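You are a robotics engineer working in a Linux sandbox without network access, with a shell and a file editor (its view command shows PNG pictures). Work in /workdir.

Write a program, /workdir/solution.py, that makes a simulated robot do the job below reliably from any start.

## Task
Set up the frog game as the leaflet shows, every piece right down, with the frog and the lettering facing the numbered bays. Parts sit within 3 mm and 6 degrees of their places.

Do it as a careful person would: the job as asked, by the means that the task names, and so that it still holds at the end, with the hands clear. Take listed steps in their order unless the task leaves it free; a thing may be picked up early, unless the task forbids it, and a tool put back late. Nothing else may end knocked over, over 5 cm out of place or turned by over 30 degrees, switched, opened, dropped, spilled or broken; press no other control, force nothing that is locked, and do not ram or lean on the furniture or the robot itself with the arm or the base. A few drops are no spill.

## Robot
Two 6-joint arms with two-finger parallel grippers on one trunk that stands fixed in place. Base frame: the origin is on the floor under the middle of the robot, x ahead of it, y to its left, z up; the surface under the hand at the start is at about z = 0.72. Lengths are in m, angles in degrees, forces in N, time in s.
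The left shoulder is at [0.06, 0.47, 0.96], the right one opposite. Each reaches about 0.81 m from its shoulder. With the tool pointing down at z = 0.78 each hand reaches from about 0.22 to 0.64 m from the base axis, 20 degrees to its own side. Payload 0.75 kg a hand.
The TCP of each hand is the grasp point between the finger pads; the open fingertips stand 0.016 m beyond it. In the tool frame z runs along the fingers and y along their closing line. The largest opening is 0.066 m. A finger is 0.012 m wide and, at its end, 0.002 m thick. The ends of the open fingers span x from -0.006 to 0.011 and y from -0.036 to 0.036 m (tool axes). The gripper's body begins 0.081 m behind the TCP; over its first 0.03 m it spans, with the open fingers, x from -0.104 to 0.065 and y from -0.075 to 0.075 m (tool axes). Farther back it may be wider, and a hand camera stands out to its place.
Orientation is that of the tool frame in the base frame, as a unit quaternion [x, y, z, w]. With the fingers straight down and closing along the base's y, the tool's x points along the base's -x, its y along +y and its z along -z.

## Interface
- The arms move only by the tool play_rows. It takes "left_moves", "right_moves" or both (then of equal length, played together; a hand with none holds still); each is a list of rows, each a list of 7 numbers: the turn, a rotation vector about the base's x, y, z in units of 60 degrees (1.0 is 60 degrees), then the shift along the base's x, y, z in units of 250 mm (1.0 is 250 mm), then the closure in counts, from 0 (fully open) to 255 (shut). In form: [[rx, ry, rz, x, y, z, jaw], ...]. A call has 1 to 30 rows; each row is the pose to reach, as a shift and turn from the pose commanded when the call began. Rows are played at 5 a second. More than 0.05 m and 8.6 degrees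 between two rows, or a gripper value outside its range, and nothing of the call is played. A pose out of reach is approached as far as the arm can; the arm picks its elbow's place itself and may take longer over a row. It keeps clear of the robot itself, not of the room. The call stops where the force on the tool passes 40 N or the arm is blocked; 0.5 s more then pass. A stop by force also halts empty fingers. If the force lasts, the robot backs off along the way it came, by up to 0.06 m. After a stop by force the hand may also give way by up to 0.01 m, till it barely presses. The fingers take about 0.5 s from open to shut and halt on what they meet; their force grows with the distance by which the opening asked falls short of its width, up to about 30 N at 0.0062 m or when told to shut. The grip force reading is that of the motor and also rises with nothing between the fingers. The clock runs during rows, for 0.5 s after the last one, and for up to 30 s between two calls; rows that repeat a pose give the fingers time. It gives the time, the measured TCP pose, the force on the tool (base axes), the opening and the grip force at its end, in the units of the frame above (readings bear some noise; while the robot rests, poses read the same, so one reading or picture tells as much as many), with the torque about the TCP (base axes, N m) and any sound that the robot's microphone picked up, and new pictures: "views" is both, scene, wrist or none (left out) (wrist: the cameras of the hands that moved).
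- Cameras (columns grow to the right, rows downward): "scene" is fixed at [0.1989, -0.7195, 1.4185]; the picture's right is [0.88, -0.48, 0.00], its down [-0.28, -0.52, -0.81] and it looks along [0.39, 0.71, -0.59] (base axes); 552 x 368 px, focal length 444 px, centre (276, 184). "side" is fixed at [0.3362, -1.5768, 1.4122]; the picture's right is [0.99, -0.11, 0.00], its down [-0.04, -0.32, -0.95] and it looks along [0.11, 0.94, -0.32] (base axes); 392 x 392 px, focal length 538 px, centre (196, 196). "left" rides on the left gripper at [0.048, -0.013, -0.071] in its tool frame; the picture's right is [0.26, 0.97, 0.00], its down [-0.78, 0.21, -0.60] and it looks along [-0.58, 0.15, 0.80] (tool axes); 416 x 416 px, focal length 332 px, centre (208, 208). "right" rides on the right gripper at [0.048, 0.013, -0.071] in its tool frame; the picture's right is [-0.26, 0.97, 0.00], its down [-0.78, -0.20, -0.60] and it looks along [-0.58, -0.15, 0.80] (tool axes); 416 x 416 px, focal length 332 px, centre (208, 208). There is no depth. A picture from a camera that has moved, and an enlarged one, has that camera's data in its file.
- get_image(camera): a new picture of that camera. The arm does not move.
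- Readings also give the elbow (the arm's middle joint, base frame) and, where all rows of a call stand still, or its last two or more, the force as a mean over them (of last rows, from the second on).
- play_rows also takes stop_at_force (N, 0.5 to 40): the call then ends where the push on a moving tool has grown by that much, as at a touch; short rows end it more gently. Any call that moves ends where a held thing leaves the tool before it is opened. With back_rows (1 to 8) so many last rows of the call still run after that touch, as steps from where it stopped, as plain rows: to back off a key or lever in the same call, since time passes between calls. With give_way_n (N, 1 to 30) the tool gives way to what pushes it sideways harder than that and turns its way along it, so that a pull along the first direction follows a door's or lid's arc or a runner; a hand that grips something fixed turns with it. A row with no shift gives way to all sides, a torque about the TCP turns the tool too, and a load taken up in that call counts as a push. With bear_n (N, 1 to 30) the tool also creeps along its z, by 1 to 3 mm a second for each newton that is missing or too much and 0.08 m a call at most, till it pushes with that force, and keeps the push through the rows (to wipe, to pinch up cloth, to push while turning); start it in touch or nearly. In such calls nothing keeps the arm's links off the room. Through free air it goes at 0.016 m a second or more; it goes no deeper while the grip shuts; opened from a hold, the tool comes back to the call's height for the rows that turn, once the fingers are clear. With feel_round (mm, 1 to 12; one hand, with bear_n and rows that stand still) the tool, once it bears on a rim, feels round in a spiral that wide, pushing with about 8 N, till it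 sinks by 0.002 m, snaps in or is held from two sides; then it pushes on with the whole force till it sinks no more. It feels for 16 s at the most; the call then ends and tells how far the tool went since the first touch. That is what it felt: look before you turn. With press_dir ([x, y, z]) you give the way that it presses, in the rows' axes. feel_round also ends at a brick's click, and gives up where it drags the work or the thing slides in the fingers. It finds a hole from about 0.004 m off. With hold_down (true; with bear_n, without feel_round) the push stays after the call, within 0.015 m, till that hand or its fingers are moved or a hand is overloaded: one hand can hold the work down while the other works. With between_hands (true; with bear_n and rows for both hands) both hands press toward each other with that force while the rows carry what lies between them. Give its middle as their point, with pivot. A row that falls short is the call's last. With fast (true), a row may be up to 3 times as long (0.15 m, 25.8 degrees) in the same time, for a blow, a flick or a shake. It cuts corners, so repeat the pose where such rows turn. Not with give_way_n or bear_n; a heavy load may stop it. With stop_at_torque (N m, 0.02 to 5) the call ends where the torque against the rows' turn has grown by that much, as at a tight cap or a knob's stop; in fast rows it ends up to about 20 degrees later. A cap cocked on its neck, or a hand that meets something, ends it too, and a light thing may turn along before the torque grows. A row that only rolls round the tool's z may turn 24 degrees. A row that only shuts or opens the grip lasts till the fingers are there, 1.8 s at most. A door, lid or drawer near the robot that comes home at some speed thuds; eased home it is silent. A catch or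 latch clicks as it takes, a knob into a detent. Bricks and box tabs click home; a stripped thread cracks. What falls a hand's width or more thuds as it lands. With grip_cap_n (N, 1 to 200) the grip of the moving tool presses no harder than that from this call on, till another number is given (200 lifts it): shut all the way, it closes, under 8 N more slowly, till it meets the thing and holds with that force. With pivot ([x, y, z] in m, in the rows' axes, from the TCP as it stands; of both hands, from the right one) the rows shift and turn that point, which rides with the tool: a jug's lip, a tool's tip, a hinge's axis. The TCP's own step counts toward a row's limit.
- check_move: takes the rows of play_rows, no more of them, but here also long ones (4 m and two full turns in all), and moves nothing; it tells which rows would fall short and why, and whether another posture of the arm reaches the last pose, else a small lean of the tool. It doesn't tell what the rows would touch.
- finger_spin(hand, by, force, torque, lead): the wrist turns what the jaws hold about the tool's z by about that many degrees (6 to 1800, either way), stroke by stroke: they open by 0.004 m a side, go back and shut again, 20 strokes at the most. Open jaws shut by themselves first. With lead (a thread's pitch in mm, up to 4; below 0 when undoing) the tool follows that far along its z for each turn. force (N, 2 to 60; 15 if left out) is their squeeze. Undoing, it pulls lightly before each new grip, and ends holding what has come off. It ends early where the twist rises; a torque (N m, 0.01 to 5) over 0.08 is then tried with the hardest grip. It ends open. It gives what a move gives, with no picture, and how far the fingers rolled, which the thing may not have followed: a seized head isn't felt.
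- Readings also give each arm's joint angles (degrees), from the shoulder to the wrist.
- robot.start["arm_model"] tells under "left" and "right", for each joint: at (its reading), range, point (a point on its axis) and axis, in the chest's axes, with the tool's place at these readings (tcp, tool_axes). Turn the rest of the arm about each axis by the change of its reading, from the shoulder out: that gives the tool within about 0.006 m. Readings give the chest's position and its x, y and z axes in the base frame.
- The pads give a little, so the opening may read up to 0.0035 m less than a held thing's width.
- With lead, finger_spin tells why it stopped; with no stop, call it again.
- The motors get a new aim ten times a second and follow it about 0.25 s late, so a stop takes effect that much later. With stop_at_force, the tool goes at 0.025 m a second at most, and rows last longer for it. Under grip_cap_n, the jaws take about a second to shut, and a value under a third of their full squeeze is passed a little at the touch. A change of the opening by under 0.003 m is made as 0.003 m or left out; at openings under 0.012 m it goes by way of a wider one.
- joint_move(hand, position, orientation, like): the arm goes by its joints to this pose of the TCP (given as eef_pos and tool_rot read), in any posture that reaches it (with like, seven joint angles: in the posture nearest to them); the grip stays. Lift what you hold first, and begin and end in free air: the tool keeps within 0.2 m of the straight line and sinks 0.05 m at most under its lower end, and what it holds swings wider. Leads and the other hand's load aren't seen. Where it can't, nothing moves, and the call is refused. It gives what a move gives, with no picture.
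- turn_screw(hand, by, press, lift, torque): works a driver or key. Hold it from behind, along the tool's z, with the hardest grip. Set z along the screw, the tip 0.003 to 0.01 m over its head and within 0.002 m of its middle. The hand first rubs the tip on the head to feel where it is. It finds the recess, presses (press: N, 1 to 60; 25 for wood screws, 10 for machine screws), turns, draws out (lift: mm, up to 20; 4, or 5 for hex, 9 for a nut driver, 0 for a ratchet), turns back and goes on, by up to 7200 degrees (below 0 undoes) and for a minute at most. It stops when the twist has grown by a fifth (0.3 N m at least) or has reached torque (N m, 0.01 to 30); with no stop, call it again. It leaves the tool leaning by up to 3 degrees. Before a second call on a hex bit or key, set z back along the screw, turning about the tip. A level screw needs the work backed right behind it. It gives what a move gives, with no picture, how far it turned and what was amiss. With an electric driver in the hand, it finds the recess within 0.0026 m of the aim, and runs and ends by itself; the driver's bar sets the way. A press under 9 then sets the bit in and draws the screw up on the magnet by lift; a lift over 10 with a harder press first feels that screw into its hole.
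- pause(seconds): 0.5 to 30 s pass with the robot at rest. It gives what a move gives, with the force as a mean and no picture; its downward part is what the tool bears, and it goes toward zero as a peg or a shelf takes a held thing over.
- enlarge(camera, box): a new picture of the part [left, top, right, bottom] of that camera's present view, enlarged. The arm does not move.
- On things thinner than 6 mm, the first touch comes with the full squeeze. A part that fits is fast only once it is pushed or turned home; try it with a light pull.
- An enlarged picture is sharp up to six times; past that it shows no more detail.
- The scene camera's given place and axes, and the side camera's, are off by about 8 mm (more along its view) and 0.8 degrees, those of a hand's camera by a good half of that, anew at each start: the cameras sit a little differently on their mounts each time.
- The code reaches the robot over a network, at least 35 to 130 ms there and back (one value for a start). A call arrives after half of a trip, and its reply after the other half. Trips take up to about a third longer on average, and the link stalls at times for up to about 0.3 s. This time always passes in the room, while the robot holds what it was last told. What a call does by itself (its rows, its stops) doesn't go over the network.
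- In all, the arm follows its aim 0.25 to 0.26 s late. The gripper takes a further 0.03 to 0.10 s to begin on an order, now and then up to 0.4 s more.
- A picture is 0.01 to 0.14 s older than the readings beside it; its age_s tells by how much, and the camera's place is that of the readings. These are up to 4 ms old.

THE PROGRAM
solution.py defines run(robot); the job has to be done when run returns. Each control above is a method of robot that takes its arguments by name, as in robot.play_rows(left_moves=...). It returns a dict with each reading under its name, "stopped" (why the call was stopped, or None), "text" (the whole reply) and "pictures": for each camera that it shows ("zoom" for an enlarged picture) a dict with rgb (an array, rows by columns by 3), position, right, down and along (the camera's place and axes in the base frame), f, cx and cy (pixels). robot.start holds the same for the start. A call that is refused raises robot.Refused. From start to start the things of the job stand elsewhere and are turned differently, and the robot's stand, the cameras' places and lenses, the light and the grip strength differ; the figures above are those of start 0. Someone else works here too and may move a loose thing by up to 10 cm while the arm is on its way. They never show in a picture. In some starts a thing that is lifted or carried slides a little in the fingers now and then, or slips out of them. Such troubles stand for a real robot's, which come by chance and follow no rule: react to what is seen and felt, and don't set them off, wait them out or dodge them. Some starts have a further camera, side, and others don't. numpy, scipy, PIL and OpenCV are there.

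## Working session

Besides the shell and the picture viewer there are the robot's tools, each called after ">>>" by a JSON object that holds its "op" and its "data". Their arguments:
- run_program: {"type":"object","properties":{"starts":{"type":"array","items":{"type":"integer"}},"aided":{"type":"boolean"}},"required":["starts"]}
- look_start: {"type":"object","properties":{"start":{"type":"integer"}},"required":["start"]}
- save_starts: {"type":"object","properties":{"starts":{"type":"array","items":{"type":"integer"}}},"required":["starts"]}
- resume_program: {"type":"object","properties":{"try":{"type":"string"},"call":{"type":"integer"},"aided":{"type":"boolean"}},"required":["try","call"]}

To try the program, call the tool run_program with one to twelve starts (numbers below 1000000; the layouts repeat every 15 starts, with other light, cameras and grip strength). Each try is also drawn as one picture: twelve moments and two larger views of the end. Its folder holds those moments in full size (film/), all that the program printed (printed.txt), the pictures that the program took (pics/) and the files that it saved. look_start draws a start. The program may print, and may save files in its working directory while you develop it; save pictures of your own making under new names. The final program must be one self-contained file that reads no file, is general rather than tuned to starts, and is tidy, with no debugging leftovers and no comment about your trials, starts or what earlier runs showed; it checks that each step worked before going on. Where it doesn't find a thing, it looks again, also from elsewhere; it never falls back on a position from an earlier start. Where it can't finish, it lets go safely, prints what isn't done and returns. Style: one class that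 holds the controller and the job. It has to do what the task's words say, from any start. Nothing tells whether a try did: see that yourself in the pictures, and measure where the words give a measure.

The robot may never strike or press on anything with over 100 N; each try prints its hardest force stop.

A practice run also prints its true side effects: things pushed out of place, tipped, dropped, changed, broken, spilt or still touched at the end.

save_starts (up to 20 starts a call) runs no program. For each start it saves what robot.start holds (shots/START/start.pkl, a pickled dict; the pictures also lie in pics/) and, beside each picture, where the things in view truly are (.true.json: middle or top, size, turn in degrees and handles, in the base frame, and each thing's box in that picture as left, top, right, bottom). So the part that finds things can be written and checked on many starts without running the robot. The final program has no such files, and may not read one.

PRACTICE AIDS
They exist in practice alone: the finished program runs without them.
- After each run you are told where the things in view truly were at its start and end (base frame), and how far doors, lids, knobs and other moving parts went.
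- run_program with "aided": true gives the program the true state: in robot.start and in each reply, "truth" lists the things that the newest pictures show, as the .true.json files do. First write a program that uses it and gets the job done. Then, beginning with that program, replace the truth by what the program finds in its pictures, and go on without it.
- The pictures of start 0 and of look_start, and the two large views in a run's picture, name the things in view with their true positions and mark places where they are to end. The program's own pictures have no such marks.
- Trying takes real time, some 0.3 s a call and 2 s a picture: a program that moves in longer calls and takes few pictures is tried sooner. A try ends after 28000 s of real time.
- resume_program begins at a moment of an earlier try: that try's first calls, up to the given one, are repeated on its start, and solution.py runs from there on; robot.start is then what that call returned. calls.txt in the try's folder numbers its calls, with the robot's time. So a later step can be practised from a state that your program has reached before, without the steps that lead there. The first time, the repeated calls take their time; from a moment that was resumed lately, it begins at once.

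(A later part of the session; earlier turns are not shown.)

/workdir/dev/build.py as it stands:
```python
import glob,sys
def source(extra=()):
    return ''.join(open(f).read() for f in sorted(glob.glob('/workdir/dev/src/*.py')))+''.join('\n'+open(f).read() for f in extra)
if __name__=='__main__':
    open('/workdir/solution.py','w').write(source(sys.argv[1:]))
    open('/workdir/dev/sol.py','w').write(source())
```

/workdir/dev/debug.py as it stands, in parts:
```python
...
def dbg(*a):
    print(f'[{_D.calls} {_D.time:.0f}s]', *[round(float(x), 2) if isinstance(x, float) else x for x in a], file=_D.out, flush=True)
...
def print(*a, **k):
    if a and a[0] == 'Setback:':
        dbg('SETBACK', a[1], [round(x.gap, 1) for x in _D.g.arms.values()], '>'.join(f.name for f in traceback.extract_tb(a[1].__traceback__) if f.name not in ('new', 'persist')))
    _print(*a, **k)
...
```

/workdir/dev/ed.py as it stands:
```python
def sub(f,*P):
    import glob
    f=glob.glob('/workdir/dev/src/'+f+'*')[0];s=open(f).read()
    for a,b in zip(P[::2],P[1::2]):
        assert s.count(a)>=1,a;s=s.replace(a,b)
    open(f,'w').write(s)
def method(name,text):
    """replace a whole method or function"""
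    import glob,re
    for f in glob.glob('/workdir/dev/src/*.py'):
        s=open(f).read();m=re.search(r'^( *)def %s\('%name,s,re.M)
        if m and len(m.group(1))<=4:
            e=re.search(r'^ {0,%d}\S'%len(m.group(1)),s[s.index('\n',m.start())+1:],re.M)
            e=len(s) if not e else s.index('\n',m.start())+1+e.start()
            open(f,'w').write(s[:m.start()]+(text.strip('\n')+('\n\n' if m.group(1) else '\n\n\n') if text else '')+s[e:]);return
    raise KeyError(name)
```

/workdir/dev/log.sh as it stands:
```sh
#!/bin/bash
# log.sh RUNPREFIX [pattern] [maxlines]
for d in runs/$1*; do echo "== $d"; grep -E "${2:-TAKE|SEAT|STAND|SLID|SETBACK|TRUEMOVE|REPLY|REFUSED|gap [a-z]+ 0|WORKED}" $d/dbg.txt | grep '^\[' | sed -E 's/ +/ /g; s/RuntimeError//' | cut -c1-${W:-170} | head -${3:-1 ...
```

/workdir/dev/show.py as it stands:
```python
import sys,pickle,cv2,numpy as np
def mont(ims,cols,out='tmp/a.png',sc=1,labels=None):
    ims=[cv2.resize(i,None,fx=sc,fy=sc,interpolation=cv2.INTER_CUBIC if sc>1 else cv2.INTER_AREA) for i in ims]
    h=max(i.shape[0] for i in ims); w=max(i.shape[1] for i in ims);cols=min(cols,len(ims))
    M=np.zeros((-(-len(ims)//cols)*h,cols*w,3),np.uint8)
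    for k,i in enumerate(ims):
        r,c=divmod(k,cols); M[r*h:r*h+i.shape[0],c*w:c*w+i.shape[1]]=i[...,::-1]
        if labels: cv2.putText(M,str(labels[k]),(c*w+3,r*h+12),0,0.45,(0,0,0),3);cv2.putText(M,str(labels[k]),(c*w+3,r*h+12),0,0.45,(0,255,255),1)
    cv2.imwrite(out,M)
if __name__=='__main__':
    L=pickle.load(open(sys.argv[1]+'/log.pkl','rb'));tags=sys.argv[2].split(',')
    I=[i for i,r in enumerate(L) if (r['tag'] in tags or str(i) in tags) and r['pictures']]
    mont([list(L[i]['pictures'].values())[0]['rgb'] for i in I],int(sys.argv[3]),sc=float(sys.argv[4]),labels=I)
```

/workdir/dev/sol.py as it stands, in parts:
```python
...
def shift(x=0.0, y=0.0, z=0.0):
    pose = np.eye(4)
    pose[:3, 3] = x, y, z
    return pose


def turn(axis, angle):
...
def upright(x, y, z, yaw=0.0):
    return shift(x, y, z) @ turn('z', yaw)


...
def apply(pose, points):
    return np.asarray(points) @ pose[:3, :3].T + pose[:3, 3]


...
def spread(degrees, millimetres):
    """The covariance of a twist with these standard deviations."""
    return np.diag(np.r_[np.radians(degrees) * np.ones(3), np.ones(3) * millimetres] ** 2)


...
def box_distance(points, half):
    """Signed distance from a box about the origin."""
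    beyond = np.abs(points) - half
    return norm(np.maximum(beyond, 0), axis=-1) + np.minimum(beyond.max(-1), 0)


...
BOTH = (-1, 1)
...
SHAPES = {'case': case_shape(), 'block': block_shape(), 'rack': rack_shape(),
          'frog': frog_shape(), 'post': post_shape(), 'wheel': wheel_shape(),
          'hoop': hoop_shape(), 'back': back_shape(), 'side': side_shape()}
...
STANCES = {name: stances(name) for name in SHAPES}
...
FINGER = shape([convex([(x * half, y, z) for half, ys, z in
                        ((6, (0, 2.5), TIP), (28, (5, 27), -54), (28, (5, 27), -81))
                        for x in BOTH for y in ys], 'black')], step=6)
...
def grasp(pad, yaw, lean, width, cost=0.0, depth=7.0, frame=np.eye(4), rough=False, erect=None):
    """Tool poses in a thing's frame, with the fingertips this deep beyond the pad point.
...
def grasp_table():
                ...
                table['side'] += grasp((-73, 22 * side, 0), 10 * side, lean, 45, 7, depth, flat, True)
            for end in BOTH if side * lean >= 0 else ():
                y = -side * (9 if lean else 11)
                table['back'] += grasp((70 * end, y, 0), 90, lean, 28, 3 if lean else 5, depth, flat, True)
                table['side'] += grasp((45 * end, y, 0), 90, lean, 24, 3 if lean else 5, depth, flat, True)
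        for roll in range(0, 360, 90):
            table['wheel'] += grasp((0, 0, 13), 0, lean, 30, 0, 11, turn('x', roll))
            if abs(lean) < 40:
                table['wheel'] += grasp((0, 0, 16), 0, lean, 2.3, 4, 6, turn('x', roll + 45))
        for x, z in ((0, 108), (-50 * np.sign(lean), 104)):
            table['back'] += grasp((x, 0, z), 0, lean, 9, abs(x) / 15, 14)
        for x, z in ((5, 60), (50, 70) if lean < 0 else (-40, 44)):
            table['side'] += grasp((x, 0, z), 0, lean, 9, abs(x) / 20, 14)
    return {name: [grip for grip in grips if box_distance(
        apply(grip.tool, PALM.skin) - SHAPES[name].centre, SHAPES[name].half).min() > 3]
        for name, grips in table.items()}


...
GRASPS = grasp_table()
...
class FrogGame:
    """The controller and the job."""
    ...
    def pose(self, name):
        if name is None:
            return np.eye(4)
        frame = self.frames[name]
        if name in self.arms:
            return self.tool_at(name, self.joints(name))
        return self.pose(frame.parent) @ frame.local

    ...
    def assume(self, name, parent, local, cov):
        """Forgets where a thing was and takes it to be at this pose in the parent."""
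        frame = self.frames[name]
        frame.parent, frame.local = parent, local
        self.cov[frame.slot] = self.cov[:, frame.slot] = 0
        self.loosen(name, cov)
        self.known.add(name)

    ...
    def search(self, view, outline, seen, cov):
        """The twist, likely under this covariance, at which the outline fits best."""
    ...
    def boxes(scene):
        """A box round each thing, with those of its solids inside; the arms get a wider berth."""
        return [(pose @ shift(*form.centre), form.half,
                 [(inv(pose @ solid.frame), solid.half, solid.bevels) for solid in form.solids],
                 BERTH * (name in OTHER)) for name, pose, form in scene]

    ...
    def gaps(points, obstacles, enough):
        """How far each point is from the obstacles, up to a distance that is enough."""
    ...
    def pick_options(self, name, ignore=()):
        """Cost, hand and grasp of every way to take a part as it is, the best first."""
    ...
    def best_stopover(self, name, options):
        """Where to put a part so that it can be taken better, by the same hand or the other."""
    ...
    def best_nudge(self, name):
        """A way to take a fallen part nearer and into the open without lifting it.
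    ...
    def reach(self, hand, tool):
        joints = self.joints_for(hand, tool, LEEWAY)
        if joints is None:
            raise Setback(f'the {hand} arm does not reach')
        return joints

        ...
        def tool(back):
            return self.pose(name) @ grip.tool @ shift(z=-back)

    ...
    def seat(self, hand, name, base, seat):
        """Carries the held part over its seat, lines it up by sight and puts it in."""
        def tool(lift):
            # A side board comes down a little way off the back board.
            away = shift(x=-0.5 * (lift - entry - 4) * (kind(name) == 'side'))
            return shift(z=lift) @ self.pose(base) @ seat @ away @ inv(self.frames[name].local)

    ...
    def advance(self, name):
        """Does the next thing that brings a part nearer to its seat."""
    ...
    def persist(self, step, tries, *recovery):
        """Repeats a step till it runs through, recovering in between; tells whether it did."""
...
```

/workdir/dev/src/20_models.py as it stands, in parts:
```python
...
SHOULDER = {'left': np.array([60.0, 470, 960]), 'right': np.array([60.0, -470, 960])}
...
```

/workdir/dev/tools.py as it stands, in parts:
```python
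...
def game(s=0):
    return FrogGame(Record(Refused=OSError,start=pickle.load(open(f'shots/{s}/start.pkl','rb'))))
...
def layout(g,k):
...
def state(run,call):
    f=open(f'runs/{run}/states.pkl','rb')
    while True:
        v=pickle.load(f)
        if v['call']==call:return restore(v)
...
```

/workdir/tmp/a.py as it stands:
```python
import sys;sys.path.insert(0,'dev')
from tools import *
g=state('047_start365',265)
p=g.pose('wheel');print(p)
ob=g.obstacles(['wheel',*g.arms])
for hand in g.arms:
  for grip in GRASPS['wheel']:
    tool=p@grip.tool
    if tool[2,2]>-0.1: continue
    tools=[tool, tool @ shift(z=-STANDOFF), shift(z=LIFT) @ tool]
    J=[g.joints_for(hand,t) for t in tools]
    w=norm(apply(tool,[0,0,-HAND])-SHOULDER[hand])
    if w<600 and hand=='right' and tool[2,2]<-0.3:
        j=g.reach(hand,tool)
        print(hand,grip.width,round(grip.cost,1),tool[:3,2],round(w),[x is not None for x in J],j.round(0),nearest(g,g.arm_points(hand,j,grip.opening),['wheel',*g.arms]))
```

```bash
cd /workdir; cat dev/debug.py | cut -c1-200 | head -90; python3 - <<'E'
import sys;sys.path.insert(0,'dev')
from tools import *
f=open('runs/047_start365/states.pkl','rb');L=[]
try:
    while True: L.append(pickle.load(f)['call'])
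except EOFError: print(L)
E
```

```text
# ---- development trailer
import pickle, time, copy, traceback
np.set_printoptions(suppress=True, linewidth=200, precision=2)
_U = np.r_[[57.3] * 3, 1, 1, 1]
_D = Record(n=0, at={}, calls=0, out=open('dbg.txt', 'w'), truth={}, t0=time.time(), time=0, g=None, pics=open('views.pkl', 'wb'))
def dbg(*a):
    print(f'[{_D.calls} {_D.time:.0f}s]', *[round(float(x), 2) if isinstance(x, float) else x for x in a], file=_D.out, flush=True)
def _state(g):
    st = {a: b for a, b in g.__dict__.items() if a != 'robot'}
    st['arms'] = {h: Record(**{**a.__dict__, 'lens': Record(f=a.lens.f, centre=a.lens.centre, size=a.lens.size)}) for h, a in g.arms.items()}
    return st
def _load(run, call, file='states'):
    f = open(f'/workdir/runs/{run}/{file}.pkl', 'rb')
    while True:
        v = pickle.load(f)
        if v['call'] == call: return v['state']
def _mark(g):
    with open('states.pkl', 'ab') as f: pickle.dump(dict(call=_D.calls, state=_state(g)), f)
def _moved(g):
    for t in _D.truth:
        n = [k for k in ('case', 'block', 'rack', 'frog', 'wheel') if _TN[k] in t['name']]
        if n:
            c = np.array(t['centre']) * 1000; o = _D.at.get(n[0], c); _D.at[n[0]] = c
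            if norm(c - o) > 4 and g.frames[n[0]].parent is None: dbg('TRUEMOVE', n[0], o, c, t['yaw'], t['tilt'])
class Spy:
    def __init__(s, robot): s.r = robot; s.start = robot.start; s.Refused = robot.Refused
    def __getattr__(s, k):
        def f(**kw):
            try: r = getattr(s.r, k)(**kw)
            except s.Refused as e:
                dbg('REFUSED', k, e); raise
            _D.calls += 1; _D.time = r.get('time', _D.time)
            odd = {x: r[x] for x in r if x not in s.start and x != 'truth' and not any(w in x for w in ('mean', 'allow', 'taken', 'times;', 'stops so'))}
            if r.get('stopped') or odd: dbg('REPLY', k, r.get('stopped'), odd, r.get('left_ft_force'), r.get('right_ft_force'))
            if r['pictures']:
                _D.n += 1; g = _D.g; _D.truth = r.get('truth', []); _moved(g)
                st = _state(g)
                pickle.dump(dict(n=_D.n, call=_D.calls, cam=kw.get('camera'), pic=list(r['pictures'].values())[0], truth=_D.truth, state=st), _D.pics); _D.pics.flush()
            return r
        return f
_TN = {'case': 'game case', 'block': 'block', 'rack': 'rack', 'frog': 'iron', 'post': 'post', 'wheel': 'wheel', 'hoop': 'hoop', 'back': 'back', 'side': 'side'}
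def _err(g, name):
    T = [t for t in _D.truth if _TN[kind(name)] in t['name']]
    if not T: return ''
    c = apply(g.pose(name), SHAPES[kind(name)].centre); t = min(T, key=lambda t: norm(np.array(t['centre']) * 1000 - c))
    return f"err {(c - np.array(t['centre']) * 1000).round(1)} yaw {(yaw_of(g.pose(name)) - t['yaw'] + 45) % 90 - 45:.1f} tilt {t['tilt']}"
def _wrap(name, show):
    old = getattr(FrogGame, name)
    def new(g, *a, **k):
        t = time.process_time(); r = old(g, *a, **k); show(g, r, time.process_time() - t, *a); return r
    setattr(FrogGame, name, new)
_fits = []
_wrap('align', lambda g, r, t, *a: _fits.append(r))
def _obs(tag):
    def f(g, r, t, view, hand, name, *a):
        dbg(tag, f'#{_D.n}', hand, name, r, ' '.join(f'{x.score:.2f}/{x.count}' for x in _fits), (max(_fits, key=lambda x: x.score).twist * _U).round(1) if _fits else '', _err(g, name) if name in g.kn
    return f
_wrap('observe', _obs('obs')); _wrap('discover', _obs('DISCOVER'))
_wrap('face', lambda g, r, t, hand, *a: dbg('face', hand, r, g.joints(hand).round(), f'{t:.1f}s') if not r or t > 3 else 0)
_wrap('glide', lambda g, r, t, hand, tool, *a: dbg('glide', hand, (g.tool_at(hand, g.joints(hand)) - tool)[:3, 3]))
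def run(robot):
    if 'RESUME' in globals():
        g = _D.g = FrogGame.__new__(FrogGame); g.__dict__.update({**dict(order=list(SEATS),done=set(),failures=Counter(),moves=Counter(),tries=0,lost={},facing=1),**_load(*RESUME)}); g.tries = 0; g.ro
    else: g = _D.g = FrogGame(Spy(robot))
    try: (experiment(g) if 'experiment' in globals() else g.run())
    except Exception: dbg(traceback.format_exc()); print(traceback.format_exc()[-600:])
    for h, a in g.arms.items(): dbg(h, 'offsets', a.offsets, np.sqrt(np.diag(g.cov)[a.slot]), 'cam sd', np.sqrt(np.diag(g.cov)[g.frames[h + ' camera'].slot]) * _U, 'learnt', a.learnt.ravel())
    print('calls', _D.calls, 'pics', _D.n, 'cpu', round(time.process_time()))
def _pre(name, show):
    old = getattr(FrogGame, name)
    def new(g, *a, **k):
        show(g, *a); return old(g, *a, **k)
    setattr(FrogGame, name, new)
def _P(p): return f'({p[0,3]:.1f},{p[1,3]:.1f},{p[2,3]:.1f} y{yaw_of(p):.1f})'
_pre('take', lambda g, h, n, grip: dbg('TAKE', h, n, 'w', grip.width, 'cost', grip.cost, 'z', (g.pose(n) @ grip.tool)[:3, 2], _P(g.pose(n))))
_pre('seat', lambda g, h, n, b, s: dbg('SEAT', h, n, b, _P(g.pose(b) @ s)))
_pre('stand', lambda g, h, n, p: dbg('STAND', h, n, _P(p)))
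_pre('slide', lambda g, k: dbg('SLIDE', k.hand, k.base, k.member, 'w', k.grip.width, 'at', k.grip.tool[:3, 3], _P(g.pose(k.base)), '->', _P(k.move @ g.pose(k.base))))
_wrap('slide', lambda g, r, t, k: dbg('SLID', _P(g.pose(k.base))))
_wrap('set_gap', lambda g, r, t, h, gap, *a: dbg('gap', h, gap, g.arms[h].gap))
_wrap('settle', lambda g, r, t, h, tool: dbg('settle', h, (g.pose(h) - tool)[:3, 3], log(tool @ inv(g.pose(h)))[:3] * 57.3, g.joints(h).round()))
_wrap('work_in', lambda g, r, t, h, n, goal, e: dbg('WORKED', n, r, log(inv(goal) @ g.pose(n)) * _U))
_pre('advance', lambda g, n: (_mark(g), dbg('ADVANCE', n)))
_print = print
def print(*a, **k):
    if a and a[0] == 'Setback:':
        dbg('SETBACK', a[1], [round(x.gap, 1) for x in _D.g.arms.values()], '>'.join(f.name for f in traceback.extract_tb(a[1].__traceback__) if f.name not in ('new', 'persist')))
    _print(*a, **k)
_wrap('draw_in', lambda g, r, t, h: dbg('DRAWN', g.joints(h).round()))
_wrap('best_nudge', lambda g, p, t, n: dbg('NUDGE', n, _P(g.pose(n)), p.cost, p.move[:3, 3] if p.cost < np.inf else ''))
[46, 58, 77, 90, 111, 123, 146, 183, 193, 203, 213, 223, 233, 243, 253, 263, 273, 283, 293, 303]
```

```bash
cd /workdir; sed -i 's/,265)/,263)/' tmp/a.py; OMP_NUM_THREADS=1 python3 tmp/a.py | cut -c1-220; sed -n 55,66p dev/src/30_filter.py; python3 - <<'E'
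import json,glob
for s in range(15):
    f=glob.glob(f'shots/{s}/**/*scene*.true.json',recursive=True)
    for t in json.load(open(f[0])) if f else []:
        if isinstance(t,dict) and 'leaf' in t.get('name',''): print(s,t)
E
```

```text
[[   0.93   -0.37    0.    704.66]
 [   0.37    0.93   -0.   -123.05]
 [   0.      0.      1.    734.66]
 [   0.      0.      0.      1.  ]]
right 30 4.0 [ 0.71  0.28 -0.64] 582 [False, False, True] [ 30.  71.  42. -22.  18.  27.] {'leaflet': 15.2, 'table': 22.2, 'case': 52.3}
right 30 4.0 [ 0.71  0.28 -0.64] 582 [False, False, True] [  30.   71.   42.  -23.   18. -153.] {'leaflet': 15.1, 'table': 19.6, 'case': 49.2}
right 30 5.8 [ 0.81  0.32 -0.5 ] 567 [False, False, False] [ 31.  70.  51. -98.   8. 103.] {'table': 10.4, 'leaflet': 15.5, 'case': 39.8}
right 30 5.8 [ 0.81  0.32 -0.5 ] 567 [False, False, False] [ 31.  70.  51. -99.   8. -77.] {'table': -6.0, 'leaflet': 15.4, 'case': 39.8}
right 30 7.8 [ 0.87  0.35 -0.34] 560 [False, True, True] [  31.   71.   55. -152.   19.  156.] {'table': -6.2, 'leaflet': 16.0, 'case': 35.2}
right 30 7.8 [ 0.87  0.35 -0.34] 560 [False, True, True] [  31.   71.   55. -152.   19.  -24.] {'table': -30.6, 'leaflet': 15.9, 'case': 35.2}
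        if name in self.arms:
            return self.tool_at(name, self.joints(name))
        return self.pose(frame.parent) @ frame.local

    def joints(self, hand):
        return self.arms[hand].read + self.arms[hand].offsets

    def tool_at(self, hand, joints):
        return self.pose(hand + ' base') @ links(hand, joints)[-1] @ self.frames[hand].local

    def joints_for(self, hand, tool, leeway=0):
        return solve(hand, inv(self.pose(hand + ' base')) @ tool @ inv(self.frames[hand].local), leeway)
```

```bash
cd /workdir; cat dev/src/60_move.py; python3 - <<'E'
import pickle
s=pickle.load(open('shots/0/start.pkl','rb'))
m=s['arm_model']['right']
print({k:(v if k!='joints' else [j['range'] for j in v]) for k,v in m.items()} if isinstance(m,dict) else m)
E
```

```text
    # ----------------------------------------------------------------------- moving

    def lag(self, hand, joints, heading):
        """How far each joint's command has to lead it, going this way, against friction and weight."""
        stretch = max(norm(apply(links(hand, joints)[-1], [0, 0, -0.7 * HAND])[:2]) / 500, 0.45)
        rising = np.array([0.12, -0.1 - 0.25 * stretch, 0, 0.2, 0.1, 0.2])
        falling = np.array([-0.12, 0.4 - 2.4 * stretch, -0.85, -0.2, -0.35, -0.2])
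        sag = give(hand, joints, np.array([0, 0, self.weight(hand)]))
        learnt = self.arms[hand].learnt
        return sag + 0.6 * np.abs(sag) * heading + np.where(heading > 0, rising + learnt[1], falling + learnt[0])

    def play(self, hand, commands, **options):
        """Plays joint commands, one a row; tells whether all of them ran."""
        arm = self.arms[hand]
        path = [arm.command]
        for command in commands:
            count = int(strides(hand, [path[-1], command])[0] / 0.95) + 1
            path += list(np.linspace(path[-1], command, count + 1)[1:])
        for first in range(1, len(path), 30):
            before = links(hand, arm.command)[-1]
            tools = [links(hand, command)[-1] for command in path[first:first + 30]]
            rows = [np.r_[np.degrees(log(tool @ inv(before))[:3]) / 60,
                          (tool - before)[:3, 3] / 250, arm.jaw].tolist() for tool in tools]
            reply = self.take_readings(self.robot.play_rows(**{hand + '_moves': rows}, **options))
            arm.command = path[first + len(rows) - 1]
            if reply['stopped'] or any('out of reach' in key for key in reply):
                # A stop resets the commands of both arms.
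                for either in self.arms.values():
                    either.command, either.in_step = either.read, False
                return False
        return True

    def synchronise(self, hand):
        """Makes the robot's own idea of the commanded pose the same as ours."""
        arm = self.arms[hand]
        command = self.neutral(hand)
        tool = shift(*SHOULDER[hand]) @ links(hand, command)[-1]
        try:
            self.take_readings(self.robot.joint_move(
                hand=hand, position=(tool[:3, 3] / 1000).tolist(),
                orientation=Rotation.from_matrix(tool[:3, :3]).as_quat().tolist(),
                like=np.insert(command, 2, 0).tolist()))
        except self.robot.Refused:
            return
        arm.command, arm.in_step = command, True

    def commands(self, hand, path):
        """Commands that take the true joints along a path, despite offsets and friction."""
        arm = self.arms[hand]
        last, commands = self.joints(hand), []
        extra = arm.command - arm.read - self.lag(hand, last, arm.heading)
        for joints in path:
            moving = np.abs(joints - last) > 0.05
            arm.heading = np.where(moving, np.sign(joints - last), arm.heading)
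            last, extra = np.where(moving, joints, last), extra * ~moving
            commands.append(joints - arm.offsets + self.lag(hand, joints, arm.heading) + extra)
        return np.array(commands)

    def follow(self, hand, commands, rest=3):
        if not self.play(hand, [*commands, *[commands[-1]] * rest]):
            raise Setback(f'the {hand} arm was stopped')

    def reach(self, hand, tool):
        joints = self.joints_for(hand, tool, LEEWAY)
        if joints is None:
            raise Setback(f'the {hand} arm does not reach')
        return joints

    def line(self, hand, origin, tool, speed):
        """The joints, row by row, along a straight move of the tool."""
        twist = log(inv(origin) @ tool)
        count = int(max(norm(twist[3:]), 200 * norm(twist[:3])) * 5 / speed) + 2
        return np.array([self.reach(hand, origin @ exp(twist * share)) for share in eased(count)])

    def glide(self, hand, tool, speed=30.0):
        """A straight move through free air, which also teaches the joints' present lag."""
        arm, start = self.arms[hand], self.joints(hand)
        path = self.line(hand, self.pose(hand), tool, speed)
        self.follow(hand, self.commands(hand, path), 5)
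        miss = np.clip(path[-1] - self.joints(hand), -0.6, 0.6) * (np.abs(path[-1] - start) > 0.25)
        arm.learnt[(arm.heading > 0).astype(int), range(6)] += 0.35 * miss
        arm.learnt = np.clip(arm.learnt, -0.9, 0.9)

    def wrist_steps(self, hand, point):
        """Steps of the wrist that shift a point by a millimetre in x or y, or turn it a degree.

        Shoulder and elbow have too much friction for such small moves."""
        twists = joint_twists(hand, self.joints(hand), shift(*-point) @ self.pose(hand + ' base'))[:, 3:]
        effect = np.vstack([twists[3:5], np.degrees(twists[2]), 0.08 * np.eye(3)])
        return np.vstack([np.zeros((3, 3)), np.linalg.pinv(effect)[:, :3]])

    def settle(self, hand, tool):
        """Glides to a pose, and again if the joints stuck on the way."""
        for _ in range(3):
            self.glide(hand, tool, 20)
            miss = norm((tool - self.pose(hand))[:3, 3] * [1, 1, 0.7])
            if miss < 1.7:
                break
        if miss > 6:
            self.arms[hand].in_step = False
            raise Setback(f'the {hand} hand does not get to its place')

    def relax(self, hand):
        """Eases the command back to where the arm is, so that it no longer pushes."""
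        arm = self.arms[hand]
        self.play(hand, np.linspace(arm.command, self.neutral(hand), 6)[1:])

    def neutral(self, hand):
        read = self.arms[hand].read
        return read + (self.lag(hand, read, 1) + self.lag(hand, read, -1)) / 2

    def set_gap(self, hand, gap, rest=4):
        arm = self.arms[hand]
        arm.jaw = float(np.clip(255 * (1 - gap / OPEN), 0, 255))
        self.play(hand, [arm.command] * rest)

    def route(self, hand, goal, effort):
        """Corners of a joint path that keeps the arm and its load clear, or None."""
        load = self.family(hand)[1:]
        start = self.joints(hand)
        # An arm may begin inside a zone that is only kept clear as a precaution.
        obstacles = [obstacle for obstacle in self.obstacles([hand, *load])
                     if obstacle[2] or self.clearance(self.arm_points(hand, start), [obstacle]) > -10]
        carried = [apply(self.frames[name].local, SHAPES[kind(name)].skin) for name in load]

        def room(joints):
            points = [apply(self.tool_at(hand, joints), skin) for skin in carried]
            return self.gaps(np.vstack([self.arm_points(hand, joints), *points]), obstacles, 40)

        def clear(a, b):
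            # Near its ends, the path may be as tight as they are.
            length, done = 45 * np.abs(b - a) @ PACE + 1e-6, 0
            while done < length:
                joints = a + (b - a) * done / length
                need = np.min([np.minimum(0.8 * gaps, gaps - 2) + 20 * ramp(np.abs(joints - end) @ PACE, 1, 6)
                               for end, gaps in ends], axis=0)
                spare = (room(joints) - np.minimum(need, 20)).min()
                if spare < 0:
                    return False
                done += spare + 14
            return True

        def shortened(corners):
            skip = next((i for i in range(len(corners) - 1, 1, -1) if clear(corners[0], corners[i])), 1)
            return corners[:1] + shortened(corners[skip:]) if corners else []

        ends = [(start, room(start)), (goal, room(goal))]
        if clear(start, goal):
            return [start, goal]
        # Two trees of paths grow from the ends, first straight up and then at random.
        trees = [[start]], [[goal]]
        for attempt in range(effort):
            side, wild = attempt % 2, attempt >= 8
            branch = trees[side][self.random.integers(len(trees[side])) if wild else -1]
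            step = HOIST + wild * self.random.normal(size=6) * self.random.uniform(1, 6) / PACE
            branch = branch + [np.clip(branch[-1] + step, LOWEST, HIGHEST)]
            if clear(branch[-1], branch[-2]):
                trees[side].append(branch)
                other = min(trees[1 - side], key=lambda path: np.abs(path[-1] - branch[-1] - HOIST) @ PACE)
                if clear(branch[-1], other[-1]):
                    return shortened(other + branch[::-1] if side else branch + other[::-1])
        return None

    def sweep(self, hand, corners, pace):
        """Moves the joints from corner to corner, at this share of their full speed."""
        path, shares = [], np.linspace(0, 1, 21)
        for a, b in zip(corners, corners[1:]):
            rows = np.r_[0, strides(hand, np.linspace(a, b, 21)).cumsum()] / pace
            path += [a + (b - a) * np.interp(share * rows[-1], rows, shares) for share in eased(int(rows[-1]) + 4)]
        self.follow(hand, self.commands(hand, path))

    def travel(self, hand, goal, may_ask=True, gap=OPEN):
        """Goes to a posture round all that is known, sending the other arm away if need be."""
        if not self.arms[hand].in_step:
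            self.synchronise(hand)
        may_ask = may_ask and not self.held(OTHER[hand])
        if may_ask:
            self.make_way(hand, [goal])
        free = not self.held(hand)
        if free and gap < self.arms[hand].gap - 2:
            self.set_gap(hand, gap)
        corners = self.route(hand, goal, 30)
        if corners is None and may_ask:
            self.travel(OTHER[hand], REST, False)
        corners = corners or self.route(hand, goal, 1500)
        if corners is None:
            raise Setback('there is no clear way')
        self.sweep(hand, corners, 0.8 if free else 0.6)
        if free and gap > self.arms[hand].gap + 2:
            self.set_gap(hand, gap)

    def make_way(self, hand, postures):
        """Sends the other arm to rest if it is idle and near any of these postures."""
        other = self.obstacles([hand, 'stand', *self.things, *(name for name, _, _ in ROOM)])
        near = any(self.clearance(self.arm_points(hand, joints), other) < 35 for joints in postures)
        if near and not self.held(OTHER[hand]):
            self.travel(OTHER[hand], REST, False)

{'at': [59.92, 9.42, 0.0, 74.24, 0.17, 97.19, 59.68], 'range': [[-175.0, 175.0], [-104.0, 70.0], [0.0, 0.0], [2.0, 178.0], [-175.0, 175.0], [-105.0, 126.0], [-175.0, 175.0]], 'point': [[0.06, -0.47, -0.048], [0.06, -0.47, 0.0], [0.06, -0.47, 0.0], [0.114, -0.3767, 0.2862], [0.2137, -0.2047, 0.3083], [0.2635, -0.1187, 0.3194], [0.2624, -0.1199, 0.2146]], 'axis': [[0.0, 0.0, 1.0], [-0.8654, 0.5012, 0.0], [0.0, 0.0, 0.0], [-0.8654, 0.5012, 0.0], [0.4981, 0.8601, 0.1105], [-0.8655, 0.5009, 0.0029], [-0.0099, -0.0114, -0.9999]], 'slides': [False, False, False, False, False, False, False], 'tcp': [0.2616, -0.1209, 0.1196], 'tool_axes': [[-1.0, -0.0038, 0.0092], [-0.0039, 0.9999, -0.0113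], [-0.0091, -0.0114, -0.9999]]}
```

```bash
cd /workdir; grep -n "'wheel'" -A4 dev/src/20_models.py | sed -n 1,24p | cut -c1-170; cat > tmp/a.py <<'E'
import sys;sys.path.insert(0,'dev')
from tools import *
for k in range(15):
    g=game(0);layout(g,k)
    print(k,*[(n,g.pose(n)[:2,3].round(),round(min(norm((g.pose(n)[:3,3]-s)[:2]) for s in SHOULDER.values()))) for n in ('wheel','frog')])
E
OMP_NUM_THREADS=1 python3 tmp/a.py; grep -h TRUEMOVE runs/0{3,4}*/dbg.txt 2>/dev/null| grep -E "wheel|frog" | wc -l
```

```text
89:          'frog': frog_shape(), 'post': post_shape(), 'wheel': wheel_shape(),
90-          'hoop': hoop_shape(), 'back': back_shape(), 'side': side_shape()}
91-
92-
93-def resting(name, rotation):
--
123:SYMMETRIC = ('post', 'hoop', 'wheel')
124-STANCES = {name: stances(name) for name in SHAPES}
125-LEANINGS = {name: leanings(name) for name in SHAPES}
126-
127-# Weights in newtons.
--
134:         'wheel': shift(0, -70, 33.5),
135-         'hoop 1': shift(-80, -62), 'hoop 2': shift(80, -62),
136-         'back board': shift(0, 103),
137-         'side board 1': upright(-125, 13.7, 0, 90), 'side board 2': upright(125, 13.7, 0, 90)}
138-
--
149:          'wheel': spread((20, 0.3, 0.6), 0.5), 'hoop': spread((0.8, 0.2, 0.5), 0.3),
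150-          'back': spread((0.8, 0.1, 0.2), 0.3), 'side': spread((0.8, 0.1, 0.3), 0.3)}
151-
152-# Parts of the table to look at in turn.
153-SURVEY = [(450, -20), (520, -280), (520, 330), (680, -250), (330, -150), (450, 40), (660, 50),
--
0 ('wheel', array([530., -90.]), 604) ('frog', array([ 778., -264.]), 747)
1 ('wheel', array([ 702., -284.]), 668) ('frog', array([ 406., -275.]), 397)
2 ('wheel', array([ 735., -305.]), 695) ('frog', array([ 572., -394.]), 518)
3 ('wheel', array([ 673., -159.]), 687) ('frog', array([ 749., -284.]), 714)
4 ('wheel', array([ 647., -213.]), 641) ('frog', array([ 576., -327.]), 535)
5 ('wheel', array([ 677., -196.]), 675) ('frog', array([ 655., -396.]), 600)
6 ('wheel', array([ 405., -141.]), 477) ('frog', array([ 460., -288.]), 440)
7 ('wheel', array([ 672., -223.]), 660) ('frog', array([278.,   3.]), 515)
8 ('wheel', array([536.,  57.]), 630) ('frog', array([ 306., -203.]), 363)
9 ('wheel', array([ 707., -224.]), 692) ('frog', array([ 588., -341.]), 543)
10 ('wheel', array([ 597., -261.]), 576) ('frog', array([578., -88.]), 644)
11 ('wheel', array([ 584., -241.]), 572) ('frog', array([ 771., -262.]), 741)
12 ('wheel', array([ 458., -198.]), 482) ('frog', array([ 318., -179.]), 389)
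13 ('wheel', array([ 710., -333.]), 664) ('frog', array([ 532., -427.]), 474)
14 ('wheel', array([ 559., -203.]), 566) ('frog', array([ 562., -380.]), 510)
98
```

```bash
cd /workdir; grep -n "def wheel_shape" -A9 dev/src/20_models.py | cut -c1-170; cat > tmp/a.py <<'E'
import glob,re,numpy as np
R=lambda p:round(min(np.hypot(p[0]-60,p[1]-s) for s in (-470,470)))
seen=set()
for f in sorted(glob.glob('runs/*/dbg.txt')):
    for l in open(f):
        m=re.search(r'TRUEMOVE (wheel|frog) \[(.*?)\] \[(.*?)\]',l)
        if m:
            a,b=[np.array(x.split(),float) for x in m.groups()[1:]]
            s=int(f.split('start')[1].split('/')[0])
            if 45<np.linalg.norm(a-b)<110 and abs(a[2]-b[2])<2 and (s,m[1]) not in seen:
                seen.add((s,m[1]));print(s,s%15,m[1],R(a),'->',R(b),b[:2],end=' | ')
E
python3 tmp/a.py
```

```text
37:def wheel_shape():
38-    along_x = turn('y', 90)
39-    return shape([box((-23, 23), (-20, 20), (-1.1, 1.1), 'red', turn('x', 45 * side))
40-                  for side in BOTH]
41-                 + [rod([(5, -26), (6.3, -24), (6.3, 24), (5, 26)], 'red', along_x),
42-                    rod([(3, -41), (3, 41)], 'vague', along_x)], step=4)
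43-
44-
45-def hoop_shape():
46-    solids = [rod([(3, -4.6), (3, 4.6)], 'brass', shift(z=31) @ turn('y', -angle) @ shift(21.6))
150 0 frog 567 -> 525 [ 573. -359.] | 228 3 wheel 687 -> 609 [ 616. -221.] | 300 0 frog 722 -> 747 [ 799. -360.] | 269 14 frog 643 -> 572 [ 626. -388.] | 348 3 wheel 687 -> 666 [ 679. -223.] | 365 5 wheel 675 -> 741 [ 710. -115.] | 
```

```bash
cd /workdir; cat > tmp/cov.py <<'E'
import sys;sys.path.insert(0,'dev')
from tools import *
g=game(0);layout(g,6);Z=spread(.01,.01)
for n in ('frog','block','post 1','post 2','hoop 1','hoop 2'): 
    if n in('frog','block'): g.assume(n,None,shift(y=-2000)@g.pose(n),Z)
name=sys.argv[1]
print({k:len(v) for k,v in GRASPS.items()})
st=STANCES[name][int(sys.argv[2])]
nm={'wheel':'wheel','frog':'frog','post':'post 1','hoop':'hoop 1'}[name]
for r in range(int(sys.argv[3]),int(sys.argv[4]),10):
    row=''
    for yaw in range(0,360 if name!='wheel' else 180,15):
        g.assume(nm,None,upright(60+r,-470,720,yaw)@st,Z)
        o=g.pick_options(nm)
        row+=('r' if all(x[2].rough for x in o) else '#') if o else 'n' if len(sys.argv)>5 and g.best_nudge(nm).cost<np.inf else '.'
    print(r,row,flush=True)
E
OMP_NUM_THREADS=1 python3 tmp/cov.py wheel 0 660 770 n
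```

```text
{'frog': 210, 'post': 252, 'wheel': 176, 'hoop': 346, 'back': 88, 'side': 135}
660 ############
670 ############
680 ############
690 ############
700 ############
710 .###########
720 ...#######..
730 .....#.#....
740 ............
750 ............
760 ............
```

```bash
cd /workdir; cp -r dev/src keep/src_048pre; cat > tmp/e.py <<'E'
import sys;sys.path.insert(0,'dev')
from ed import *
sub('20',"""                table['wheel'] += grasp((0, 0, 16), 0, lean, 2.3, 4, 6, turn('x', roll + 45))
""","""                table['wheel'] += grasp((0, 0, 16), 0, lean, 2.3, 4, 6, turn('x', roll + 45))
            for yaw in (-50, -25, 0, 25, 50) if abs(lean) == 40 else ():
                # The near end of the axle serves to fetch a wheel from afar.
                table['wheel'] += grasp((-36 * np.sign(lean), 0, 0), yaw, lean, 6, 6, 5, turn('x', roll), True)
""")
E
python3 tmp/e.py; OMP_NUM_THREADS=1 python3 tmp/cov.py wheel 0 700 780; cat > tmp/a.py <<'E'
import sys;sys.path.insert(0,'dev')
from tools import *
own=FrogGame.boxes([('wheel',np.eye(4),SHAPES['wheel'])])
for grip in GRASPS['wheel']:
    if grip.rough and grip.tool[2,2]<-0.5 and grip.tool[0,2]>0:
        pts=np.vstack([apply(grip.tool@turn('z',r)@shift(y=grip.opening/2),FINGER.skin) for r in (0,180)])
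        print(grip.tool[:3,2],grip.opening,FrogGame.gaps(pts,own,20).min().round(1))
E
OMP_NUM_THREADS=1 python3 tmp/a.py
```

```text
{'frog': 210, 'post': 252, 'wheel': 256, 'hoop': 346, 'back': 88, 'side': 135}
700 ############
710 r###########
720 rrr#######rr
730 rrrr.#.#.rrr
740 r...........
750 ............
760 ............
770 ............
[ 0.41 -0.49 -0.77] 22.0 -1.0
[ 0.41 -0.49 -0.77] 22.0 -1.0
[ 0.58 -0.27 -0.77] 22.0 2.7
[ 0.58 -0.27 -0.77] 22.0 2.7
[ 0.64  0.   -0.77] 22.0 7.7
[ 0.64  0.   -0.77] 22.0 7.7
[ 0.58  0.27 -0.77] 22.0 2.7
[ 0.58  0.27 -0.77] 22.0 2.7
[ 0.41  0.49 -0.77] 22.0 -1.0
[ 0.41  0.49 -0.77] 22.0 -1.0
```

```bash
cd /workdir; cat > tmp/e.py <<'E'
import sys;sys.path.insert(0,'dev')
from ed import *
sub('20',"""            for yaw in (-50, -25, 0, 25, 50) if abs(lean) == 40 else ():
                # The near end of the axle serves to fetch a wheel from afar.
                table['wheel'] += grasp((-36 * np.sign(lean), 0, 0), yaw, lean, 6, 6, 5, turn('x', roll), True)
""","")
sub('20',"""    return {name: [grip for grip in grips if box_distance(""","""    # The near end of its axle serves to fetch the wheel from afar.
    for roll, end, yaw in product(range(0, 360, 90), BOTH, (-28, 0, 28)):
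        table['wheel'] += grasp((-37 * end, 0, 0), yaw, 44 * end, 6, 6, 5, turn('x', roll), True)
    return {name: [grip for grip in grips if box_distance(""")
E
python3 tmp/e.py; OMP_NUM_THREADS=1 python3 tmp/cov.py wheel 0 700 770;OMP_NUM_THREADS=1 python3 tmp/a.py | sed -n 1,3p;  cat > tmp/b.py <<'E'
import sys;sys.path.insert(0,'dev')
from tools import *
g=state('047_start365',263)
for c,h,grip in g.pick_options('wheel'): print(c,h,grip.rough,g.reach(h,g.pose('wheel')@grip.tool).round())
o=g.pick_options('wheel')
if o:
    s=g.best_stopover('wheel',o);print(s.cost,s.gain,s.later,s.seat[:3,3])
E
OMP_NUM_THREADS=1 python3 tmp/b.py; cat dev/xr.py
```

```text
{'frog': 210, 'post': 252, 'wheel': 224, 'hoop': 346, 'back': 88, 'side': 135}
700 ############
710 r###########
720 rr.#######.r
730 .r...#.#...r
740 .r.........r
750 ............
760 ............
[ 0.61 -0.33 -0.72] 22.0 3.1
[ 0.61 -0.33 -0.72] 22.0 3.1
[ 0.69  0.   -0.72] 22.0 8.0
11.797122241494485 right True [ 24.  66.  52.  42.  27. 122.]
11.804529409151915 right True [ 24.  66.  52.  42.  27. -58.]
15.075307771039665 19.55962095150295 1.044103286605023 [ 652.56 -267.55  734.92]
RESUME=('040_start300',100)
def experiment(g):
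    def step():
        for _ in range(12):
            if 'frog' not in g.done: g.advance('frog')
    print(g.persist(step, 6, g.take_stock), g.done)
```

```bash
cd /workdir; cat > tmp/e.py <<'E'
import sys;sys.path.insert(0,'dev')
from ed import *
sub('20',"""    for roll, end, yaw in product(range(0, 360, 90), BOTH, (-28, 0, 28)):
        table['wheel'] += grasp((-37 * end, 0, 0), yaw, 44 * end, 6, 6, 5, turn('x', roll), True)""","""    for roll, end, yaw, lean in product(range(0, 360, 90), BOTH, (-28, 0, 28), (37, 44)):
        table['wheel'] += grasp((-37 * end, 0, 0), yaw, lean * end, 6, 6, 5, turn('x', roll), True)""")
E
python3 tmp/e.py; OMP_NUM_THREADS=1 python3 tmp/cov.py wheel 0 710 760; cat > dev/xr.py <<'E'
RESUME=('047_start365',193)
def experiment(g):
    def step():
        for _ in range(12):
            if 'wheel' not in g.done: g.advance('wheel')
    print(g.persist(step, 6, g.take_stock), g.done)
E
python3 dev/build.py dev/debug.py dev/xr.py; W=200 dev/log.sh 047_start367 'TAKE|SEAT|STAND|SLID|SETBACK|TRUEMOVE|REPLY' 70
```

```text
{'frog': 210, 'post': 252, 'wheel': 272, 'hoop': 346, 'back': 88, 'side': 135}
710 r###########
720 rrr#######rr
730 rrr..#.#..rr
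740 .r.........r
750 ............
== runs/047_start367
[47 119s] SLIDE left case case w 35 at [ -1.55 -102. 2.8 ] (549.7,37.4,782.0 y-95.4) -> (469.9,39.3,782.0 y-94.3)
[61 156s] TRUEMOVE case [547. 36. 751.] [474. 48. 751.] -95.0 0
[61 156s] SLID (477.2,49.1,782.0 y-95.0)
[64 161s] TAKE left frog w 41 cost 1.44 z [-0.5 -0.06 -0.87] (281.5,4.6,735.8 y96.8)
[75 190s] SEAT left frog case (517.0,45.6,782.0 y-95.0)
[100 256s] TAKE right post 1 w 22 cost 2.94 z [ 0.07 0.5 -0.87] (536.2,-186.7,743.0 y-7.7)
[109 278s] SEAT right post 1 case (410.2,86.1,782.0 y-4.9)
[135 338s] TAKE right post 2 w 8 cost 1.44 z [ 0.5 -0.07 -0.87] (529.3,-236.2,743.0 y-7.7)
[144 361s] SEAT right post 2 case (404.6,24.5,782.0 y-4.9)
[169 415s] TAKE right wheel w 2.3 cost 4.16 z [ 0.71 -0.09 -0.7 ] (675.1,-221.3,734.9 y-111.2)
[178 438s] SEAT right wheel case (407.2,55.2,815.5 y-95.0)
[202 499s] SLIDE left case case w 39 at [-76. 10. 3.] (476.7,49.2,782.0 y-95.0) -> (364.4,11.4,782.0 y-77.7)
[217 540s] TRUEMOVE case [474. 48. 751.] [368. 18. 751.] -74.0 0
[217 540s] SLID (371.2,18.7,782.0 y-74.1)
[219 545s] TAKE right hoop 1 w 6 cost 0.64 z [-0.05 -0.34 -0.94] (453.4,-200.7,743.0 y-97.7)
[230 576s] SEAT right hoop 1 case (289.7,78.6,782.0 y105.9)
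[253 628s] TAKE right hoop 2 w 6 cost 0.0 z [ 0. 0. -1.] (441.2,-289.8,743.0 y-97.7)
[262 649s] SEAT right hoop 2 case (333.9,-75.1,782.0 y106.1)
[286 705s] TAKE left back board w 9 cost 0.64 z [-0.02 -0.34 -0.94] (533.3,361.8,743.0 y-93.3)
[295 729s] SEAT left back board case (470.1,47.2,782.0 y-74.1)
[319 780s] SLIDE right case case w 46 at [117. -23.45 2.8 ] (370.9,19.0,781.9 y-74.1) -> (311.8,108.6,781.9 y-89.8)
[334 822s] TRUEMOVE case [368. 18. 751.] [313. 108. 751.] -93.0 0
[334 822s] SLID (315.6,109.3,782.0 y-92.6)
[336 825s] TAKE left side board 2 w 9 cost 0.41 z [-0.01 -0.17 -0.98] (478.4,365.3,743.0 y-93.4)
[345 846s] SEAT left side board 2 case (323.5,-16.2,782.0 y-2.6)
[372 918s] TAKE left side board 1 w 9 cost 0.25 z [ 0. 0. -1.] (423.8,368.3,743.0 y-93.3)
[381 941s] SEAT left side board 1 case (334.7,233.2,782.0 y-2.6)
[404 990s] SLIDE left case case w 39 at [-74.46 9.82 2.8 ] (315.4,109.0,782.0 y-92.6) -> (428.3,38.5,782.0 y-113.2)
[419 1042s] TRUEMOVE case [313. 108. 751.] [430. 31. 751.] -116.0 0
[419 1042s] SLID (433.1,31.4,782.0 y-115.9)
[422 1047s] SLIDE right case case w 46 at [117. -25. 3.] (433.1,31.5,782.0 y-115.9) -> (527.2,16.1,782.0 y-93.7)
[437 1088s] TRUEMOVE case [430. 31. 751.] [534. 8. 751.] -92.0 0
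[437 1088s] SLID (536.6,9.2,782.0 y-92.2)
[439 1092s] SLIDE right case case w 0 at [153.52 -96. 4.2 ] (536.7,9.1,782.0 y-92.2) -> (549.1,34.6,782.0 y-94.2)
[442 1105s] REPLY play_rows stopped in row 27 (right hand): the held thing left the tool; the commanded pose is now the measured one {'stopped in row 27 (right hand)': 'the held thing left the tool; t
[442 1105s] SETBACK the right arm was stopped [66.0, 0.0] tidy_up>put_back>slide>close_in>travel>sweep>follow
[445 1112s] SLIDE right case case w 0 at [153.52 -96. 4.2 ] (536.5,9.4,782.0 y-92.2) -> (548.9,34.8,782.0 y-94.2)
[450 1126s] SETBACK the case is not where it was [66.0, 0.0] tidy_up>put_back>slide>close_in>confirm
[452 1131s] SLIDE right case case w 0 at [158.35 -96. 1.41] (536.4,9.4,782.0 y-92.2) -> (548.8,34.9,782.0 y-94.2)
[456 1145s] SETBACK the case is not where it was [66.0, 0.0] tidy_up>put_back>slide>close_in>confirm
[458 1149s] SLIDE right case case w 0 at [158.35 -96. 1.41] (536.4,9.5,782.1 y-92.3) -> (548.8,34.9,782.1 y-94.2)
[462 1162s] SETBACK the case is not where it was [66.0, 0.0] tidy_up>put_back>slide>close_in>confirm
[471 1180s] SETBACK out of place: side board 2 [66.0, 66.0] set_up>review
[491 1243s] TAKE right side board 2 w 24 cost 3.16 z [-0.14 0.37 -0.92] (474.8,-195.0,767.8 y55.4)
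[520 1318s] SEAT left side board 2 rack (423.5,367.9,743.0 y-93.3)
[543 1370s] SLIDE right case case w 54 at [113. 42. 2.2] (536.3,9.3,782.1 y-92.3) -> (388.1,71.1,782.1 y-127.7)
[556 1411s] TRUEMOVE case [534. 9. 751.] [395. 65. 751.] -128.0 0
[556 1411s] SLID (398.0,65.7,782.0 y-127.9)
[558 1414s] TAKE left side board 2 w 9 cost 0.41 z [-0.01 -0.17 -0.99] (424.7,367.6,742.8 y-93.4)
[567 1436s] SEAT left side board 2 case (332.1,-41.4,782.0 y-37.9)
[592 1493s] SLIDE right case case w 46 at [117. -25. 3.] (398.1,65.6,782.0 y-127.8) -> (516.1,2.5,782.0 y-95.6)
[607 1538s] TRUEMOVE case [395. 65. 751.] [516. -3. 751.] -93.0 0
[607 1538s] SLID (518.7,-1.9,782.0 y-93.4)
[610 1545s] SLIDE right case case w 0 at [153.52 -96. 4.2 ] (518.7,-1.9,781.9 y-93.4) -> (539.7,39.7,781.9 y-97.0)
[623 1576s] TRUEMOVE case [516. -3. 751.] [499. 51. 751.] -107.0 0
[623 1576s] SLID (503.3,50.8,782.0 y-107.1)
[625 1580s] SLIDE left case case w 0 at [ 56. -133.52 4.2 ] (501.9,51.6,782.0 y-107.0) -> (550.9,36.5,782.0 y-100.5)
[639 1615s] TRUEMOVE case [499. 51. 751.] [535. 15. 751.] -92.0 0
[639 1615s] SLID (538.0,15.1,782.0 y-92.1)
```

>>> {"op": "resume_program", "data": {"try": "047_start365", "call": 193, "aided": true}}

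```text
start 365: the program ran to its end; ended at 626 s after 61 calls; force stops 0; side effects: none; picture: runs/048_start365/film.png
truly, at the start (base frame, m): frog game case middle [0.373, -0.011, 0.751], turned 14.0 degrees; back board middle [0.678, 0.289, 0.795], turned -73.0 degrees; side board middle [0.625, 0.273, 0.778], turned -73.0 degrees; side board middle [0.572, 0.258, 0.778], turned -73.0 degrees; brass hoop middle [0.432, -0.296, 0.763], turned -127.0 degrees; mill post middle [0.511, -0.325, 0.758], turned -127.0 degrees; brass hoop middle [0.377, -0.367, 0.763], turned -127.0 degrees; mill post middle [0.48, -0.364, 0.758], turned -127.0 degrees; mill wheel middle [0.677, -0.196, 0.735], turned -158.0 degrees; iron frog middle [0.65, -0.399, 0.765], turned -64.0 degrees; fittings block middle [0.44, -0.359, 0.731], turned -127.0 degrees
truly, at the end (base frame, m): frog game case middle [0.373, -0.011, 0.751], turned 14.0 degrees; back board middle [0.678, 0.289, 0.795], turned -73.0 degrees; side board middle [0.625, 0.273, 0.778], turned -73.0 degrees; side board middle [0.572, 0.258, 0.778], turned -73.0 degrees; brass hoop middle [0.432, -0.296, 0.763], turned -127.0 degrees; mill post middle [0.359, -0.087, 0.797], turned 14.0 degrees; brass hoop middle [0.377, -0.367, 0.763], turned -127.0 degrees; mill post middle [0.42, -0.072, 0.797], turned -167.0 degrees; mill wheel middle [0.39, -0.079, 0.816], turned -167.0 degrees; iron frog middle [0.365, 0.022, 0.812], turned 14.0 degrees; fittings block middle [0.44, -0.359, 0.731], turned -127.0 degrees; board rack middle [0.625, 0.273, 0.731], turned -73.0 degrees; leaflet middle [0.886, 0.022, 0.853], turned -90.0 degrees
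Setback: the wheel has turned in the fingers
True {'post 2', 'frog', 'wheel', 'post 1'}
calls 254 pics 17 cpu 19
```

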